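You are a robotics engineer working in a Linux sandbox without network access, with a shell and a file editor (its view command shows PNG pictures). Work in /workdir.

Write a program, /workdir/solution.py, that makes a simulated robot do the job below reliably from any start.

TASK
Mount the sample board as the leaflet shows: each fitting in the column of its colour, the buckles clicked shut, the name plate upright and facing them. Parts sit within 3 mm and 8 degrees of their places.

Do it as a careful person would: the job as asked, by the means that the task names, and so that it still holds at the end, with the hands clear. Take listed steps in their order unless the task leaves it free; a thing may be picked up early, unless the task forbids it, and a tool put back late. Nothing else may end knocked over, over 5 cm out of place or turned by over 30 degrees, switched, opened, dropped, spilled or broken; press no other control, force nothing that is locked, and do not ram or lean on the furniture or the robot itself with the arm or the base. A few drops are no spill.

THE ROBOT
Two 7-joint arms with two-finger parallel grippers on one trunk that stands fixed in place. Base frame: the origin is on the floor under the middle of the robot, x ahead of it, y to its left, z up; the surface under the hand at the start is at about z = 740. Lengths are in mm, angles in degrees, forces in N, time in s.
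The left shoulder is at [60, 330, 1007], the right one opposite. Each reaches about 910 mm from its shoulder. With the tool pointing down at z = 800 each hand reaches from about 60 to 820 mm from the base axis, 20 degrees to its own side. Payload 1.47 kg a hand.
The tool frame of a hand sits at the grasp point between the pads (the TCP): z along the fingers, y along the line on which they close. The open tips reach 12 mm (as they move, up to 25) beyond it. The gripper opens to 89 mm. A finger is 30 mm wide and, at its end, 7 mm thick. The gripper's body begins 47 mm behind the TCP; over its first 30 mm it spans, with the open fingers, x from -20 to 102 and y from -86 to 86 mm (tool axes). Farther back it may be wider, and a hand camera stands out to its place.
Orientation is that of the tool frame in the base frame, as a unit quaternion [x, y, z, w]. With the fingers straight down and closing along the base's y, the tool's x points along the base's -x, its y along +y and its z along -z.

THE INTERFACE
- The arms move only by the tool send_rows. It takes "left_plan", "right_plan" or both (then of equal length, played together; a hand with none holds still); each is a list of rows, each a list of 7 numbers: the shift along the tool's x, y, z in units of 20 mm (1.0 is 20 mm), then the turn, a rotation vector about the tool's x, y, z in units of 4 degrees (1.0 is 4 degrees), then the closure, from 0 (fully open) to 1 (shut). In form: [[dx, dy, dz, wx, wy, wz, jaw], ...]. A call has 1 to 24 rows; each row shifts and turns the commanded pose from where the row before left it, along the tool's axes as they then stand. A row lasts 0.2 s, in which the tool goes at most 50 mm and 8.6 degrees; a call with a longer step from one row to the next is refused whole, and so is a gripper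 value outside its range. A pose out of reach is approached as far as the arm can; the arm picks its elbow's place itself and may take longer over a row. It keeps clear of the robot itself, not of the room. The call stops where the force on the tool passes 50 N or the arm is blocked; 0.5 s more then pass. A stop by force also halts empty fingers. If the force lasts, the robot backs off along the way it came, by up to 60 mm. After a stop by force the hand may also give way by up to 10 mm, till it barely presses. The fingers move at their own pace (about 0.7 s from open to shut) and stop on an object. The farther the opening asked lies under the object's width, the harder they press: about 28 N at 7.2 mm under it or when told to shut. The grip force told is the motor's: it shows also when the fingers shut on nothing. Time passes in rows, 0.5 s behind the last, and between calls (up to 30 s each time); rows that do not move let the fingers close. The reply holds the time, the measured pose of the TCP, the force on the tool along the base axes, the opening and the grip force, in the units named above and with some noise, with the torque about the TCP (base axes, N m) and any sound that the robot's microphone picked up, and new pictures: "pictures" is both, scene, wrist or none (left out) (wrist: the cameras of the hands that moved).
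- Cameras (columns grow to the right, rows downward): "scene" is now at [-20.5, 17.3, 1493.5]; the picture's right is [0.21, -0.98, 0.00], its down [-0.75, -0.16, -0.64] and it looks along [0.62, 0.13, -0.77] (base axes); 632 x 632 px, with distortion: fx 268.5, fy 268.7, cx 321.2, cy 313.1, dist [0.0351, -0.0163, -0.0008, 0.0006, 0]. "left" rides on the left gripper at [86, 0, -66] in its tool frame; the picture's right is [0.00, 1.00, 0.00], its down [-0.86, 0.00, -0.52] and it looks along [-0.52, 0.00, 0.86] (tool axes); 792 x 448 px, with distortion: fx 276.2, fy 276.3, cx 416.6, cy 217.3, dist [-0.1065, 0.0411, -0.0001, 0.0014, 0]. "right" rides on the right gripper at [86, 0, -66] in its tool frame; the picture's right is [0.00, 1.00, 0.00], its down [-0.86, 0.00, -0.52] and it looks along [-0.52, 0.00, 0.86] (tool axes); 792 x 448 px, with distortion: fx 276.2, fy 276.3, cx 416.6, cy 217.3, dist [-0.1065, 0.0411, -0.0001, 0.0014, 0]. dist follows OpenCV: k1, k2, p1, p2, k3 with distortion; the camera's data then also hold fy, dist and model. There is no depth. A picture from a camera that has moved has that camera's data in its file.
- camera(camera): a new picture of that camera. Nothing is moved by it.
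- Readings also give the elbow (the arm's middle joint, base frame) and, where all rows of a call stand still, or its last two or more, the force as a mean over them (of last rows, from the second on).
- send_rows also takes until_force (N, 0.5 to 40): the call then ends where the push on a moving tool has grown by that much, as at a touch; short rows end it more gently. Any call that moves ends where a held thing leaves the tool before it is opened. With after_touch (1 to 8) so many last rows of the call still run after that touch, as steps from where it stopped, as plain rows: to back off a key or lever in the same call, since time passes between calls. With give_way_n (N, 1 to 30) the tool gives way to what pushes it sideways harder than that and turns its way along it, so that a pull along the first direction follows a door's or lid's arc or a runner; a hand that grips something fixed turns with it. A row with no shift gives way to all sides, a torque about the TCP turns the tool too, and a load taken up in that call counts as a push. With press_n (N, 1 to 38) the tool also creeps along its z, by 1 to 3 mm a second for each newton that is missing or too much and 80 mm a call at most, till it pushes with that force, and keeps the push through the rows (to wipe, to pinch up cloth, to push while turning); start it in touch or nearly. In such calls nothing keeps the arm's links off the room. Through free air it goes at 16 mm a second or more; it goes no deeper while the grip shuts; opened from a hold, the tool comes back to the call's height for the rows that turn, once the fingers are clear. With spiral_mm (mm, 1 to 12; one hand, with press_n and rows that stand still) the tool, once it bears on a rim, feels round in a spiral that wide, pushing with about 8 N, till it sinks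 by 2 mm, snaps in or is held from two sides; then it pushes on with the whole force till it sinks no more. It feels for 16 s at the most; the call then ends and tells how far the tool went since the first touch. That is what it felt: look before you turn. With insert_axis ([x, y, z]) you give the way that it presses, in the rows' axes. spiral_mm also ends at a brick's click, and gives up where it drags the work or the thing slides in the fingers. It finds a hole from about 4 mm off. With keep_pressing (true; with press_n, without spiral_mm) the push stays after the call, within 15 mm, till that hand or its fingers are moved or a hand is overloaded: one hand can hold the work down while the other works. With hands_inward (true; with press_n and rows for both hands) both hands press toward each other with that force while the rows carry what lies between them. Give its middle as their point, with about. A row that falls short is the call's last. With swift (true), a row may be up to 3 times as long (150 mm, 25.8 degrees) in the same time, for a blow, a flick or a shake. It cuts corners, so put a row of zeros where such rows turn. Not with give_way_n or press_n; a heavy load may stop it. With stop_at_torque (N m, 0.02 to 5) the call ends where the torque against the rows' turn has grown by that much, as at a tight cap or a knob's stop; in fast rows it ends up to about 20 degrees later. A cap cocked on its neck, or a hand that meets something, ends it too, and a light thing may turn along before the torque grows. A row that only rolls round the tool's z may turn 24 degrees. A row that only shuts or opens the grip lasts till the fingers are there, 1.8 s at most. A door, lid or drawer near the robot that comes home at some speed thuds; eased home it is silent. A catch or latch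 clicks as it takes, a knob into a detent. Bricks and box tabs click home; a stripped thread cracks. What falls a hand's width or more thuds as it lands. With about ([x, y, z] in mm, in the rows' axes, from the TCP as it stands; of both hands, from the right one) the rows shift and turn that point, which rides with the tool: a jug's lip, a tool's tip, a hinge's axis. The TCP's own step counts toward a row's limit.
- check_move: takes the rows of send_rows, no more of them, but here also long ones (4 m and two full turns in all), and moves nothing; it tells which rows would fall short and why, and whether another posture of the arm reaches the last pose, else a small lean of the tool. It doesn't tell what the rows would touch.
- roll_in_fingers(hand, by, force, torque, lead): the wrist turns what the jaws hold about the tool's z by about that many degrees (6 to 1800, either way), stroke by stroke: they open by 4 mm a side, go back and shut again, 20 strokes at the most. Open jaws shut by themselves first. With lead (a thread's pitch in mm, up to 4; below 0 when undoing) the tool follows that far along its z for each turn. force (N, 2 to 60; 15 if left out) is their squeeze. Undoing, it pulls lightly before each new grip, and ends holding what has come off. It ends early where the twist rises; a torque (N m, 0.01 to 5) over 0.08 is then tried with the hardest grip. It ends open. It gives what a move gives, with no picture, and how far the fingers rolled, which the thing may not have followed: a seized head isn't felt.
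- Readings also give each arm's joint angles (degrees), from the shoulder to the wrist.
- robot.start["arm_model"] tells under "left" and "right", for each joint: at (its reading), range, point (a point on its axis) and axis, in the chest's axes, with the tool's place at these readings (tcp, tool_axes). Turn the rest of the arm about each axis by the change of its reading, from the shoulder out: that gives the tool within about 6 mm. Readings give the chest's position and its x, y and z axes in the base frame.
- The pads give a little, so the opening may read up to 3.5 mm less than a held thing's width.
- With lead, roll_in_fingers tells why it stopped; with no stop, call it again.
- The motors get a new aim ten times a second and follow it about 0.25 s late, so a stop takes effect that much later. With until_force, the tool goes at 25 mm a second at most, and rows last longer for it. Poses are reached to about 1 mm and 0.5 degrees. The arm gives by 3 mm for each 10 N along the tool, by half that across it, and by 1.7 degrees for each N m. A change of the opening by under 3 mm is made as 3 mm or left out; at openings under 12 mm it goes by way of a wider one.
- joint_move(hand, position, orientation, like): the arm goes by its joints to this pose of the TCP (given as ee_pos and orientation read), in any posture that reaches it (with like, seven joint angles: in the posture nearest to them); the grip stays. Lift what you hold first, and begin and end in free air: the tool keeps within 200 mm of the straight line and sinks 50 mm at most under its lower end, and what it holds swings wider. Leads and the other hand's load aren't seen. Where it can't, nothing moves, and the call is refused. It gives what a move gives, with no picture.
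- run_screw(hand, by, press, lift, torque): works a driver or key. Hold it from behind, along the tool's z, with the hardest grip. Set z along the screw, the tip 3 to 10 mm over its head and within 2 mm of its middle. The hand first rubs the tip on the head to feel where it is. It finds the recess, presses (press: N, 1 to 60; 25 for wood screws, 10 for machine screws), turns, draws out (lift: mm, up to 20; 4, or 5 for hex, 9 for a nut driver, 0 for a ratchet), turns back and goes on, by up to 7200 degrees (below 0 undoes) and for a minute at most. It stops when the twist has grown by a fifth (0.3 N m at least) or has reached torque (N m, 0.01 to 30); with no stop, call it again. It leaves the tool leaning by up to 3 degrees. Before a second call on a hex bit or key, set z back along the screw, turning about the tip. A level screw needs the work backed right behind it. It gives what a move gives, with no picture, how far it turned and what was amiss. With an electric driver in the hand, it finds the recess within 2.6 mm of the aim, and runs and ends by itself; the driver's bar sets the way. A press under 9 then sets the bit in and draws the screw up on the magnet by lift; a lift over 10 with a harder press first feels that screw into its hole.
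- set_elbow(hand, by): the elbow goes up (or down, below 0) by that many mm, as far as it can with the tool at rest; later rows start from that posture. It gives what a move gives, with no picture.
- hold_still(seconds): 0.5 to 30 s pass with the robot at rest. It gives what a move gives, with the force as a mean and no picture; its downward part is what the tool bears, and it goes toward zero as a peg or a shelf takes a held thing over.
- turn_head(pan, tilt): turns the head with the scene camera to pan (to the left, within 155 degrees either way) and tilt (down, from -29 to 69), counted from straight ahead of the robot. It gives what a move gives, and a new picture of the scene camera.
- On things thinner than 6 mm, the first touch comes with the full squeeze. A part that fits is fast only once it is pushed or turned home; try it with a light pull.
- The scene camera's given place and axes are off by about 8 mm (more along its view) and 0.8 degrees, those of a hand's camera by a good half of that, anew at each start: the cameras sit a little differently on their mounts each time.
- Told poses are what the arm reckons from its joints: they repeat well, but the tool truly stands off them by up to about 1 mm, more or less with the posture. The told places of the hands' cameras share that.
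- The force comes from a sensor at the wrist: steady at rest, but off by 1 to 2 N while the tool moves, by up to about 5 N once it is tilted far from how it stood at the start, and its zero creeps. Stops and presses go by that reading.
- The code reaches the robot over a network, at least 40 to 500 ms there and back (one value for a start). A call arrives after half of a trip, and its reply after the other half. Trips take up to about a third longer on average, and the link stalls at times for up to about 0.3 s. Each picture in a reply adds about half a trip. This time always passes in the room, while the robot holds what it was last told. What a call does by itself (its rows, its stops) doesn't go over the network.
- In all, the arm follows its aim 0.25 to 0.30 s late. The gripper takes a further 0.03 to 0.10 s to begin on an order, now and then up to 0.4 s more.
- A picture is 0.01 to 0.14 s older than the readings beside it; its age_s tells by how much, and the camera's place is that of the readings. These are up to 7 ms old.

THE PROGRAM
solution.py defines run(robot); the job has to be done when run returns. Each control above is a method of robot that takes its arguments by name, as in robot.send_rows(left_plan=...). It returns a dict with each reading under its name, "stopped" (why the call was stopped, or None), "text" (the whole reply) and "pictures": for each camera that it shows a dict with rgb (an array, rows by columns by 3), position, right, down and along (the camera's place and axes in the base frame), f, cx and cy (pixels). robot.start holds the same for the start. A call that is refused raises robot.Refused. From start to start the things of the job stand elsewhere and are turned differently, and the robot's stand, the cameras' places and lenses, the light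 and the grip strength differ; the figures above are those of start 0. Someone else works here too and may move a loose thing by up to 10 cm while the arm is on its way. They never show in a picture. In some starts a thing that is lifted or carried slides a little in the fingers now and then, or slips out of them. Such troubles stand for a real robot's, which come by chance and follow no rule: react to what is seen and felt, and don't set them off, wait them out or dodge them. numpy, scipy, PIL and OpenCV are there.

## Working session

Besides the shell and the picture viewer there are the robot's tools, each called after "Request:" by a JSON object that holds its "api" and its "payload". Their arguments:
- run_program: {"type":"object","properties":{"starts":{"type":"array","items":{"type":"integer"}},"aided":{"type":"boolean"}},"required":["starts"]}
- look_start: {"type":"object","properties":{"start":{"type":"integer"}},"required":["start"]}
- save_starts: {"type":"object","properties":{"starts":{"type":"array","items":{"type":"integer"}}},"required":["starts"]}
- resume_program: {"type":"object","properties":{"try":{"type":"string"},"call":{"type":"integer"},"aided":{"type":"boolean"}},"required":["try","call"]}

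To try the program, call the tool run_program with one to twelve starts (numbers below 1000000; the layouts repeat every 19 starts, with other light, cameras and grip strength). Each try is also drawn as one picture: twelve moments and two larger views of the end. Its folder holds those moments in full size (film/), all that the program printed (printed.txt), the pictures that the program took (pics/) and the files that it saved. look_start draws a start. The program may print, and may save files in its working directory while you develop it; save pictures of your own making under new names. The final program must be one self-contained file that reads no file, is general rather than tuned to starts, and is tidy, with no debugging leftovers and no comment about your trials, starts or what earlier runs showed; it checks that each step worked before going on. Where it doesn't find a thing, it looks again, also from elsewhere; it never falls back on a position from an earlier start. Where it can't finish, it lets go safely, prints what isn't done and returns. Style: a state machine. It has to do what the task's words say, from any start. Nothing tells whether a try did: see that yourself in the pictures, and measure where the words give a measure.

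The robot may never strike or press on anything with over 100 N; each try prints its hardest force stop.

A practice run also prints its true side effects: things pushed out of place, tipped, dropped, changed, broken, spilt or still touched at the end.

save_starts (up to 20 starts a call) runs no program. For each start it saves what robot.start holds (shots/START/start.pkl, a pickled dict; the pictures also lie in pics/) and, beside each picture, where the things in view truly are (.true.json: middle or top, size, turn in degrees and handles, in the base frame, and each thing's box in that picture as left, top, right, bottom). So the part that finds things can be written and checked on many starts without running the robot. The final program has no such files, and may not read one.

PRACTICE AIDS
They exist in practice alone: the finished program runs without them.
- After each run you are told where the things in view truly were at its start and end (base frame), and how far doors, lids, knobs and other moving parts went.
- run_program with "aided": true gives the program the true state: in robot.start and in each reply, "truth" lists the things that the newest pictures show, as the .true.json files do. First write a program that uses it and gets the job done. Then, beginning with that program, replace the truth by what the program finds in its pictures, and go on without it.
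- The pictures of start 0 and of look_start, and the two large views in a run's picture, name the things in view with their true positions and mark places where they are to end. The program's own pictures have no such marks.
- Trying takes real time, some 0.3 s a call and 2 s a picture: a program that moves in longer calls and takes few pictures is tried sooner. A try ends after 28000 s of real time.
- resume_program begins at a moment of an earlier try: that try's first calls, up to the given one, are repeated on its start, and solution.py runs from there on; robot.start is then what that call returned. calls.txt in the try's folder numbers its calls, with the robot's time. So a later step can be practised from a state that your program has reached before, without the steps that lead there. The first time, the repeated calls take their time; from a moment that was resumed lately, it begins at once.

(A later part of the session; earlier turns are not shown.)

Request:
{"api": "run_program", "payload": {"starts": [210,211,212,213,233,218,201,204,203,235]}}

```text
start 210: the program ran to its end; ended at 876 s after 487 calls; force stops 0; side effects: none; picture: runs/026_start210/film.png
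truly, at the start (base frame, mm): orange buckle housing middle [470.0, 297.0, 746.0], turned -79.0 degrees; orange strap slider middle [528.0, 115.0, 744.0], turned 17.0 degrees; orange strap ring middle [387.0, 211.0, 744.0], turned -139.0 degrees; orange barrel lock middle [678.0, -280.0, 755.0], turned -39.0 degrees; orange cord end middle [549.0, -542.0, 749.0], turned 11.0 degrees; purple buckle housing middle [576.0, -305.0, 746.0], turned -100.0 degrees; purple strap slider middle [371.0, 9.0, 744.0], turned 109.0 degrees; purple strap ring middle [702.0, 194.0, 744.0], turned 74.0 degrees; purple barrel lock middle [369.0, -344.0, 755.0], turned 106.0 degrees; purple cord end middle [548.0, -374.0, 749.0], turned 137.0 degrees; white buckle housing middle [512.0, 179.0, 746.0], turned -100.0 degrees; white strap slider middle [646.0, -360.0, 744.0], turned -74.0 degrees; white strap ring middle [643.0, 325.0, 744.0], turned -131.0 degrees; white barrel lock middle [655.0, -431.0, 755.0], turned 96.0 degrees; white cord end middle [639.0, 177.0, 749.0], turned -74.0 degrees; name plate middle [690.0, -488.0, 756.0], turned -84.0 degrees
truly, at the end (base frame, mm): orange buckle housing middle [492.0, 15.0, 762.0], turned -90.0 degrees; orange strap slider middle [544.0, 16.0, 760.0], turned 91.0 degrees; orange strap ring middle [584.0, 16.0, 760.0], turned -90.0 degrees; orange barrel lock middle [630.0, 37.0, 771.0], turned 91.0 degrees; purple buckle housing middle [493.0, -80.0, 762.0], turned -90.0 degrees; purple strap slider middle [544.0, -80.0, 760.0], turned 90.0 degrees; purple strap ring middle [585.0, -80.0, 760.0], turned -90.0 degrees; purple barrel lock middle [630.0, -57.0, 771.0], turned -93.0 degrees; purple cord end middle [631.0, -102.0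, 765.0], turned 167.0 degrees; white buckle housing middle [493.0, -174.0, 762.0], turned -90.0 degrees; white strap slider middle [545.0, -174.0, 760.0], turned 90.0 degrees; white strap ring middle [587.0, -174.0, 760.0], turned -90.0 degrees; white barrel lock middle [630.0, -152.0, 771.0], turned -92.0 degrees; white cord end middle [630.0, -196.0, 765.0], turned 2.0 degrees; name plate middle [659.0, -80.0, 773.0], turned -90.0 degrees; orange buckle prong middle [470.0, 15.0, 762.0], turned -90.0 degrees
unmounted: [] snaps 3

start 211: the program ran to its end; ended at 1055 s after 547 calls; force stops 0; side effects: none; picture: runs/026_start211/film.png
truly, at the start (base frame, mm): orange buckle housing middle [595.0, 478.0, 746.0], turned -80.0 degrees; orange strap slider middle [618.0, 343.0, 744.0], turned -48.0 degrees; orange strap ring middle [560.0, 280.0, 744.0], turned -134.0 degrees; orange barrel lock middle [595.0, -157.0, 755.0], turned -104.0 degrees; orange cord end middle [496.0, -281.0, 749.0], turned 104.0 degrees; purple buckle housing middle [729.0, -136.0, 746.0], turned -117.0 degrees; purple strap slider middle [753.0, 313.0, 744.0], turned 94.0 degrees; purple strap ring middle [459.0, 483.0, 744.0], turned -109.0 degrees; purple barrel lock middle [421.0, -86.0, 755.0], turned -138.0 degrees; purple cord end middle [626.0, -258.0, 749.0], turned -16.0 degrees; white buckle housing middle [436.0, 411.0, 746.0], turned -96.0 degrees; white strap slider middle [572.0, -211.0, 744.0], turned 78.0 degrees; white strap ring middle [821.0, 428.0, 744.0], turned 162.0 degrees; white barrel lock middle [752.0, -291.0, 755.0], turned -9.0 degrees; white cord end middle [530.0, 598.0, 749.0], turned 11.0 degrees; name plate middle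 [568.0, -399.0, 756.0], turned 5.0 degrees
truly, at the end (base frame, mm): orange buckle housing middle [543.0, 165.0, 762.0], turned -90.0 degrees; orange strap slider middle [595.0, 165.0, 760.0], turned -90.0 degrees; orange strap ring middle [635.0, 165.0, 760.0], turned -90.0 degrees; orange barrel lock middle [680.0, 187.0, 771.0], turned -90.0 degrees; orange cord end middle [680.0, 143.0, 765.0], turned 135.0 degrees; purple buckle housing middle [543.0, 70.0, 762.0], turned -90.0 degrees; purple strap slider middle [594.0, 70.0, 760.0], turned -90.0 degrees; purple strap ring middle [636.0, 70.0, 760.0], turned -90.0 degrees; purple barrel lock middle [680.0, 92.0, 771.0], turned 94.0 degrees; purple cord end middle [680.0, 48.0, 765.0], turned 0.0 degrees; white buckle housing middle [543.0, -25.0, 762.0], turned -90.0 degrees; white strap slider middle [595.0, -25.0, 760.0], turned 90.0 degrees; white strap ring middle [636.0, -25.0, 760.0], turned -90.0 degrees; white barrel lock middle [680.0, -3.0, 771.0], turned 86.0 degrees; white cord end middle [680.0, -47.0, 765.0], turned 70.0 degrees; name plate middle [708.0, 70.0, 773.0], turned -90.0 degrees
unmounted: [] snaps 3

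start 212: the program ran to its end; ended at 1051 s after 482 calls; force stops 0; side effects: none; picture: runs/026_start212/film.png
truly, at the start (base frame, mm): orange buckle housing middle [594.0, 296.0, 746.0], turned -117.0 degrees; orange strap slider middle [515.0, 393.0, 744.0], turned 155.0 degrees; orange strap ring middle [553.0, 235.0, 744.0], turned -101.0 degrees; orange barrel lock middle [384.0, -487.0, 755.0], turned -22.0 degrees; orange cord end middle [788.0, -342.0, 749.0], turned -52.0 degrees; purple buckle housing middle [576.0, -189.0, 746.0], turned -84.0 degrees; purple strap slider middle [431.0, 510.0, 744.0], turned 88.0 degrees; purple strap ring middle [713.0, 409.0, 744.0], turned 103.0 degrees; purple barrel lock middle [637.0, -449.0, 755.0], turned -127.0 degrees; purple cord end middle [375.0, -87.0, 749.0], turned -165.0 degrees; white buckle housing middle [412.0, 363.0, 746.0], turned -106.0 degrees; white strap slider middle [399.0, -362.0, 744.0], turned 83.0 degrees; white strap ring middle [360.0, 104.0, 744.0], turned 87.0 degrees; white barrel lock middle [492.0, -374.0, 755.0], turned 45.0 degrees; white cord end middle [718.0, 342.0, 749.0], turned -79.0 degrees; name plate middle [625.0, -278.0, 756.0], turned 42.0 degrees
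truly, at the end (base frame, mm): orange buckle housing middle [594.0, 296.0, 746.0], turned -117.0 degrees; orange strap slider middle [515.0, 393.0, 744.0], turned 155.0 degrees; orange strap ring middle [585.0, 115.0, 760.0], turned -90.0 degrees; orange barrel lock middle [630.0, 137.0, 771.0], turned -89.0 degrees; orange cord end middle [630.0, 93.0, 765.0], turned -22.0 degrees; purple buckle housing middle [576.0, -189.0, 746.0], turned -84.0 degrees; purple strap slider middle [431.0, 510.0, 744.0], turned 88.0 degrees; purple strap ring middle [586.0, 21.0, 760.0], turned -90.0 degrees; purple barrel lock middle [630.0, 42.0, 771.0], turned -89.0 degrees; purple cord end middle [630.0, -2.0, 765.0], turned -149.0 degrees; white buckle housing middle [412.0, 363.0, 746.0], turned -106.0 degrees; white strap slider middle [399.0, -362.0, 744.0], turned 83.0 degrees; white strap ring middle [587.0, -74.0, 760.0], turned -89.0 degrees; white barrel lock middle [630.0, -53.0, 771.0], turned 81.0 degrees; white cord end middle [630.0, -97.0, 765.0], turned -124.0 degrees; name plate middle [658.0, 19.0, 773.0], turned -90.0 degrees
unmounted: ['orange strap ring', 'white strap slider', 'purple strap slider', 'orange strap slider', 'white buckle housing', 'purple buckle housing', 'orange buckle housing', 'white buckle prong', 'purple buckle prong', 'orange buckle prong'] snaps 0

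start 213: the program ran to its end; ended at 962 s after 521 calls; force stops 0; side effects: none; picture: runs/026_start213/film.png
truly, at the start (base frame, mm): orange buckle housing middle [515.0, 293.0, 746.0], turned -82.0 degrees; orange strap slider middle [625.0, 302.0, 744.0], turned -142.0 degrees; orange strap ring middle [559.0, 229.0, 744.0], turned 37.0 degrees; orange barrel lock middle [726.0, -313.0, 755.0], turned -117.0 degrees; orange cord end middle [535.0, -444.0, 749.0], turned -137.0 degrees; purple buckle housing middle [580.0, -304.0, 746.0], turned -90.0 degrees; purple strap slider middle [442.0, 118.0, 744.0], turned -107.0 degrees; purple strap ring middle [629.0, 148.0, 744.0], turned 134.0 degrees; purple barrel lock middle [457.0, -280.0, 755.0], turned -128.0 degrees; purple cord end middle [372.0, -190.0, 749.0], turned -95.0 degrees; white buckle housing middle [400.0, 336.0, 746.0], turned -105.0 degrees; white strap slider middle [414.0, -477.0, 744.0], turned -13.0 degrees; white strap ring middle [571.0, 121.0, 744.0], turned 80.0 degrees; white barrel lock middle [363.0, -240.0, 755.0], turned -65.0 degrees; white cord end middle [679.0, 358.0, 749.0], turned -173.0 degrees; name plate middle [690.0, -550.0, 756.0], turned 28.0 degrees
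truly, at the end (base frame, mm): orange buckle housing middle [493.0, 15.0, 762.0], turned -90.0 degrees; orange strap slider middle [544.0, 15.0, 760.0], turned 90.0 degrees; orange strap ring middle [584.0, 16.0, 760.0], turned -90.0 degrees; orange barrel lock middle [630.0, 38.0, 771.0], turned -89.0 degrees; orange cord end middle [630.0, -6.0, 765.0], turned -92.0 degrees; purple buckle housing middle [493.0, -79.0, 762.0], turned -91.0 degrees; purple strap slider middle [545.0, -79.0, 760.0], turned -90.0 degrees; purple strap ring middle [585.0, -80.0, 760.0], turned -90.0 degrees; purple barrel lock middle [631.0, -57.0, 771.0], turned -86.0 degrees; purple cord end middle [630.0, -101.0, 765.0], turned -95.0 degrees; white buckle housing middle [493.0, -175.0, 762.0], turned -90.0 degrees; white strap slider middle [545.0, -174.0, 760.0], turned 90.0 degrees; white strap ring middle [586.0, -174.0, 760.0], turned -90.0 degrees; white barrel lock middle [630.0, -153.0, 771.0], turned 91.0 degrees; white cord end middle [630.0, -196.0, 765.0], turned -114.0 degrees; name plate middle [658.0, -80.0, 773.0], turned -90.0 degrees
unmounted: [] snaps 3

start 233: the program ran to its end; ended at 910 s after 474 calls; force stops 0; side effects: none; picture: runs/026_start233/film.png
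truly, at the start (base frame, mm): orange buckle housing middle [499.0, 286.0, 746.0], turned -74.0 degrees; orange strap slider middle [713.0, 331.0, 744.0], turned -107.0 degrees; orange strap ring middle [468.0, 147.0, 744.0], turned 91.0 degrees; orange barrel lock middle [568.0, -382.0, 755.0], turned 63.0 degrees; orange cord end middle [302.0, -314.0, 749.0], turned -136.0 degrees; purple buckle housing middle [564.0, -278.0, 746.0], turned -68.0 degrees; purple strap slider middle [336.0, 260.0, 744.0], turned -174.0 degrees; purple strap ring middle [313.0, 212.0, 744.0], turned 8.0 degrees; purple barrel lock middle [353.0, -394.0, 755.0], turned -9.0 degrees; purple cord end middle [488.0, -375.0, 749.0], turned -8.0 degrees; white buckle housing middle [387.0, 327.0, 746.0], turned -99.0 degrees; white strap slider middle [517.0, -517.0, 744.0], turned -142.0 degrees; white strap ring middle [527.0, 223.0, 744.0], turned 155.0 degrees; white barrel lock middle [476.0, -331.0, 755.0], turned -123.0 degrees; white cord end middle [407.0, 259.0, 749.0], turned 32.0 degrees; name plate middle [645.0, -423.0, 756.0], turned 120.0 degrees
truly, at the end (base frame, mm): orange buckle housing middle [443.0, 15.0, 762.0], turned -90.0 degrees; orange strap slider middle [494.0, 15.0, 760.0], turned 91.0 degrees; orange strap ring middle [535.0, 15.0, 760.0], turned -90.0 degrees; orange barrel lock middle [580.0, 37.0, 771.0], turned 90.0 degrees; purple buckle housing middle [443.0, -80.0, 762.0], turned -90.0 degrees; purple strap slider middle [495.0, -80.0, 760.0], turned 90.0 degrees; purple strap ring middle [536.0, -80.0, 760.0], turned -90.0 degrees; purple barrel lock middle [580.0, -57.0, 771.0], turned 89.0 degrees; purple cord end middle [580.0, -102.0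, 765.0], turned 23.0 degrees; white buckle housing middle [443.0, -175.0, 762.0], turned -90.0 degrees; white strap slider middle [494.0, -175.0, 760.0], turned -90.0 degrees; white strap ring middle [537.0, -175.0, 760.0], turned -90.0 degrees; white barrel lock middle [580.0, -153.0, 771.0], turned -90.0 degrees; white cord end middle [581.0, -197.0, 765.0], turned 92.0 degrees; name plate middle [608.0, -79.0, 773.0], turned -90.0 degrees; orange buckle prong middle [421.0, 15.0, 762.0], turned -90.0 degrees
unmounted: [] snaps 3

start 218: the program ran to its end; ended at 766 s after 460 calls; force stops 0; side effects: none; picture: runs/026_start218/film.png
truly, at the start (base frame, mm): orange buckle housing middle [501.0, 436.0, 746.0], turned -81.0 degrees; orange strap slider middle [541.0, 374.0, 744.0], turned 80.0 degrees; orange strap ring middle [344.0, 527.0, 744.0], turned -101.0 degrees; orange barrel lock middle [366.0, -376.0, 755.0], turned -84.0 degrees; orange cord end middle [371.0, -226.0, 749.0], turned -28.0 degrees; purple buckle housing middle [548.0, -230.0, 746.0], turned -129.0 degrees; purple strap slider middle [473.0, 376.0, 744.0], turned -3.0 degrees; purple strap ring middle [527.0, 249.0, 744.0], turned 116.0 degrees; purple barrel lock middle [603.0, -344.0, 755.0], turned -127.0 degrees; purple cord end middle [351.0, -177.0, 749.0], turned 177.0 degrees; white buckle housing middle [372.0, 371.0, 746.0], turned -124.0 degrees; white strap slider middle [425.0, -478.0, 744.0], turned -45.0 degrees; white strap ring middle [534.0, 306.0, 744.0], turned 176.0 degrees; white barrel lock middle [502.0, -360.0, 755.0], turned -89.0 degrees; white cord end middle [305.0, 290.0, 749.0], turned 114.0 degrees; name plate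 middle [443.0, -176.0, 756.0], turned 165.0 degrees
truly, at the end (base frame, mm): orange buckle housing middle [443.0, 115.0, 762.0], turned -90.0 degrees; orange strap slider middle [494.0, 115.0, 760.0], turned -90.0 degrees; orange strap ring middle [535.0, 115.0, 760.0], turned -90.0 degrees; orange barrel lock middle [580.0, 137.0, 771.0], turned 90.0 degrees; orange cord end middle [580.0, 94.0, 765.0], turned -13.0 degrees; purple buckle housing middle [443.0, 20.0, 762.0], turned -89.0 degrees; purple strap slider middle [494.0, 20.0, 760.0], turned -90.0 degrees; purple strap ring middle [535.0, 20.0, 760.0], turned -90.0 degrees; purple barrel lock middle [580.0, 42.0, 771.0], turned -90.0 degrees; purple cord end middle [580.0, -1.0, 765.0], turned 178.0 degrees; white buckle housing middle [443.0, -75.0, 762.0], turned -90.0 degrees; white strap slider middle [494.0, -74.0, 760.0], turned 90.0 degrees; white strap ring middle [537.0, -75.0, 760.0], turned -90.0 degrees; white barrel lock middle [580.0, -52.0, 771.0], turned 89.0 degrees; white cord end middle [580.0, -97.0, 765.0], turned 85.0 degrees; name plate middle [608.0, 20.0, 773.0], turned -90.0 degrees
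unmounted: [] snaps 3

start 201: the program ran to its end; ended at 861 s after 483 calls; force stops 0; side effects: none; picture: runs/026_start201/film.png
truly, at the start (base frame, mm): orange buckle housing middle [590.0, 456.0, 746.0], turned -127.0 degrees; orange strap slider middle [532.0, 350.0, 744.0], turned -3.0 degrees; orange strap ring middle [515.0, 432.0, 744.0], turned 73.0 degrees; orange barrel lock middle [356.0, -232.0, 755.0], turned 159.0 degrees; orange cord end middle [304.0, 55.0, 749.0], turned 160.0 degrees; purple buckle housing middle [484.0, -83.0, 746.0], turned -63.0 degrees; purple strap slider middle [310.0, 153.0, 744.0], turned -154.0 degrees; purple strap ring middle [352.0, 549.0, 744.0], turned 58.0 degrees; purple barrel lock middle [638.0, -130.0, 755.0], turned -162.0 degrees; purple cord end middle [472.0, -192.0, 749.0], turned 70.0 degrees; white buckle housing middle [389.0, 432.0, 746.0], turned -92.0 degrees; white strap slider middle [394.0, -282.0, 744.0], turned 168.0 degrees; white strap ring middle [612.0, 338.0, 744.0], turned 88.0 degrees; white barrel lock middle [335.0, -294.0, 755.0], turned 89.0 degrees; name plate middle [619.0, -217.0, 756.0], turned 103.0 degrees; orange buckle prong middle [546.0, -171.0, 746.0], turned -78.0 degrees
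truly, at the end (base frame, mm): orange buckle housing middle [442.0, 216.0, 762.0], turned -90.0 degrees; orange strap slider middle [495.0, 215.0, 760.0], turned -89.0 degrees; orange strap ring middle [534.0, 215.0, 760.0], turned -90.0 degrees; orange barrel lock middle [580.0, 237.0, 771.0], turned 89.0 degrees; orange cord end middle [580.0, 193.0, 765.0], turned -97.0 degrees; purple buckle housing middle [443.0, 121.0, 762.0], turned -90.0 degrees; purple strap slider middle [495.0, 121.0, 760.0], turned -90.0 degrees; purple strap ring middle [535.0, 120.0, 760.0], turned -90.0 degrees; purple barrel lock middle [580.0, 142.0, 771.0], turned -90.0 degrees; purple cord end middle [580.0, 98.0, 765.0], turned 100.0 degrees; white buckle housing middle [443.0, 25.0, 762.0], turned -90.0 degrees; white strap slider middle [495.0, 25.0, 760.0], turned -90.0 degrees; white strap ring middle [537.0, 25.0, 760.0], turned -90.0 degrees; white barrel lock middle [581.0, 47.0, 771.0], turned -91.0 degrees; white cord end middle [580.0, 4.0, 765.0], turned -26.0 degrees; name plate middle [608.0, 121.0, 773.0], turned -90.0 degrees
unmounted: [] snaps 3

start 204: the program ran to its end; ended at 771 s after 474 calls; force stops 0; side effects: none; picture: runs/026_start204/film.png
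truly, at the start (base frame, mm): orange buckle housing middle [457.0, 487.0, 746.0], turned -110.0 degrees; orange strap slider middle [564.0, 288.0, 744.0], turned -90.0 degrees; orange strap ring middle [644.0, 357.0, 744.0], turned 148.0 degrees; orange barrel lock middle [392.0, -352.0, 755.0], turned -103.0 degrees; orange cord end middle [350.0, -107.0, 749.0], turned 26.0 degrees; purple buckle housing middle [427.0, -138.0, 746.0], turned -101.0 degrees; purple strap slider middle [313.0, 150.0, 744.0], turned -173.0 degrees; purple strap ring middle [431.0, 424.0, 744.0], turned -44.0 degrees; purple barrel lock middle [522.0, -372.0, 755.0], turned -122.0 degrees; purple cord end middle [296.0, -117.0, 749.0], turned -12.0 degrees; white buckle housing middle [342.0, 433.0, 746.0], turned -104.0 degrees; white strap slider middle [470.0, -414.0, 744.0], turned -7.0 degrees; white strap ring middle [629.0, 260.0, 744.0], turned 1.0 degrees; white barrel lock middle [432.0, -233.0, 755.0], turned -161.0 degrees; white cord end middle [323.0, 284.0, 749.0], turned 95.0 degrees; name plate middle [657.0, -68.0, 756.0], turned -85.0 degrees
truly, at the end (base frame, mm): orange buckle housing middle [442.0, 166.0, 762.0], turned -90.0 degrees; orange strap slider middle [494.0, 164.0, 760.0], turned 91.0 degrees; orange strap ring middle [534.0, 164.0, 760.0], turned -90.0 degrees; orange barrel lock middle [580.0, 187.0, 771.0], turned -83.0 degrees; orange cord end middle [580.0, 143.0, 765.0], turned 64.0 degrees; purple buckle housing middle [443.0, 71.0, 762.0], turned -90.0 degrees; purple strap slider middle [494.0, 70.0, 760.0], turned 91.0 degrees; purple strap ring middle [536.0, 70.0, 760.0], turned -90.0 degrees; purple barrel lock middle [580.0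, 92.0, 771.0], turned -90.0 degrees; purple cord end middle [580.0, 48.0, 765.0], turned 19.0 degrees; white buckle housing middle [444.0, -25.0, 762.0], turned -90.0 degrees; white strap slider middle [494.0, -25.0, 760.0], turned 90.0 degrees; white strap ring middle [536.0, -25.0, 760.0], turned -90.0 degrees; white barrel lock middle [580.0, -2.0, 771.0], turned -90.0 degrees; white cord end middle [580.0, -47.0, 765.0], turned 62.0 degrees; name plate middle [608.0, 70.0, 773.0], turned -89.0 degrees
unmounted: [] snaps 3

start 203: the program ran to its end; ended at 1035 s after 576 calls; force stops 0; side effects: none; picture: runs/026_start203/film.png
truly, at the start (base frame, mm): orange buckle housing middle [613.0, 249.0, 746.0], turned -116.0 degrees; orange strap slider middle [577.0, 335.0, 744.0], turned 52.0 degrees; orange strap ring middle [629.0, 322.0, 744.0], turned -110.0 degrees; orange barrel lock middle [636.0, -379.0, 755.0], turned 175.0 degrees; orange cord end middle [726.0, -356.0, 749.0], turned -129.0 degrees; purple buckle housing middle [712.0, -282.0, 746.0], turned -104.0 degrees; purple strap slider middle [787.0, 168.0, 744.0], turned 138.0 degrees; purple strap ring middle [749.0, 350.0, 744.0], turned -21.0 degrees; purple barrel lock middle [677.0, -433.0, 755.0], turned 126.0 degrees; purple cord end middle [576.0, -494.0, 749.0], turned -115.0 degrees; white buckle housing middle [465.0, 245.0, 746.0], turned -119.0 degrees; white strap slider middle [476.0, -545.0, 744.0], turned -74.0 degrees; white strap ring middle [687.0, 145.0, 744.0], turned 100.0 degrees; white barrel lock middle [638.0, -278.0, 755.0], turned -9.0 degrees; white cord end middle [550.0, 235.0, 749.0], turned 1.0 degrees; name plate middle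 [723.0, -593.0, 756.0], turned -93.0 degrees
truly, at the end (base frame, mm): orange buckle housing middle [543.0, 16.0, 762.0], turned -90.0 degrees; orange strap slider middle [594.0, 15.0, 760.0], turned -90.0 degrees; orange strap ring middle [635.0, 15.0, 760.0], turned -90.0 degrees; orange barrel lock middle [680.0, 37.0, 771.0], turned 89.0 degrees; orange cord end middle [680.0, -6.0, 765.0], turned -129.0 degrees; purple buckle housing middle [543.0, -80.0, 762.0], turned -90.0 degrees; purple strap slider middle [594.0, -80.0, 760.0], turned 90.0 degrees; purple strap ring middle [636.0, -80.0, 760.0], turned -90.0 degrees; purple barrel lock middle [681.0, -58.0, 771.0], turned -90.0 degrees; purple cord end middle [680.0, -101.0, 765.0], turned -71.0 degrees; white buckle housing middle [543.0, -175.0, 762.0], turned -90.0 degrees; white strap slider middle [595.0, -175.0, 760.0], turned 90.0 degrees; white strap ring middle [636.0, -174.0, 760.0], turned -90.0 degrees; white barrel lock middle [681.0, -153.0, 771.0], turned 85.0 degrees; white cord end middle [681.0, -197.0, 765.0], turned 61.0 degrees; name plate middle [708.0, -80.0, 773.0], turned -90.0 degrees
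unmounted: [] snaps 3

start 235: the program ran to its end; ended at 968 s after 577 calls; force stops 0; side effects: none; picture: runs/026_start235/film.png
truly, at the start (base frame, mm): orange buckle housing middle [549.0, 459.0, 746.0], turned -76.0 degrees; orange strap slider middle [592.0, 383.0, 744.0], turned -84.0 degrees; orange strap ring middle [641.0, 388.0, 744.0], turned -15.0 degrees; orange barrel lock middle [349.0, -9.0, 755.0], turned 34.0 degrees; orange cord end middle [668.0, -153.0, 749.0], turned 139.0 degrees; purple buckle housing middle [605.0, -123.0, 746.0], turned -65.0 degrees; purple strap slider middle [692.0, 317.0, 744.0], turned -81.0 degrees; purple strap ring middle [617.0, 320.0, 744.0], turned 30.0 degrees; purple barrel lock middle [363.0, -364.0, 755.0], turned 32.0 degrees; purple cord end middle [460.0, -80.0, 749.0], turned -156.0 degrees; white buckle housing middle [414.0, 434.0, 746.0], turned -79.0 degrees; white strap slider middle [391.0, -284.0, 744.0], turned -85.0 degrees; white strap ring middle [621.0, 528.0, 744.0], turned 172.0 degrees; white barrel lock middle [604.0, -332.0, 755.0], turned -149.0 degrees; white cord end middle [452.0, 516.0, 749.0], turned -98.0 degrees; name plate middle [558.0, -191.0, 756.0], turned 19.0 degrees
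truly, at the end (base frame, mm): orange buckle housing middle [492.0, 215.0, 762.0], turned -90.0 degrees; orange strap slider middle [544.0, 215.0, 760.0], turned 91.0 degrees; orange strap ring middle [585.0, 215.0, 760.0], turned -90.0 degrees; orange barrel lock middle [630.0, 237.0, 771.0], turned -92.0 degrees; orange cord end middle [630.0, 192.0, 765.0], turned 171.0 degrees; purple buckle housing middle [493.0, 119.0, 762.0], turned -90.0 degrees; purple strap slider middle [545.0, 120.0, 760.0], turned -90.0 degrees; purple strap ring middle [586.0, 119.0, 760.0], turned -90.0 degrees; purple barrel lock middle [630.0, 142.0, 771.0], turned 81.0 degrees; purple cord end middle [630.0, 98.0, 765.0], turned -141.0 degrees; white buckle housing middle [493.0, 25.0, 762.0], turned -90.0 degrees; white strap slider middle [545.0, 25.0, 760.0], turned 90.0 degrees; white strap ring middle [586.0, 25.0, 760.0], turned -90.0 degrees; white barrel lock middle [630.0, 47.0, 771.0], turned -90.0 degrees; white cord end middle [630.0, 3.0, 765.0], turned -143.0 degrees; name plate middle [658.0, 119.0, 773.0], turned -90.0 degrees
unmounted: [] snaps 3
```

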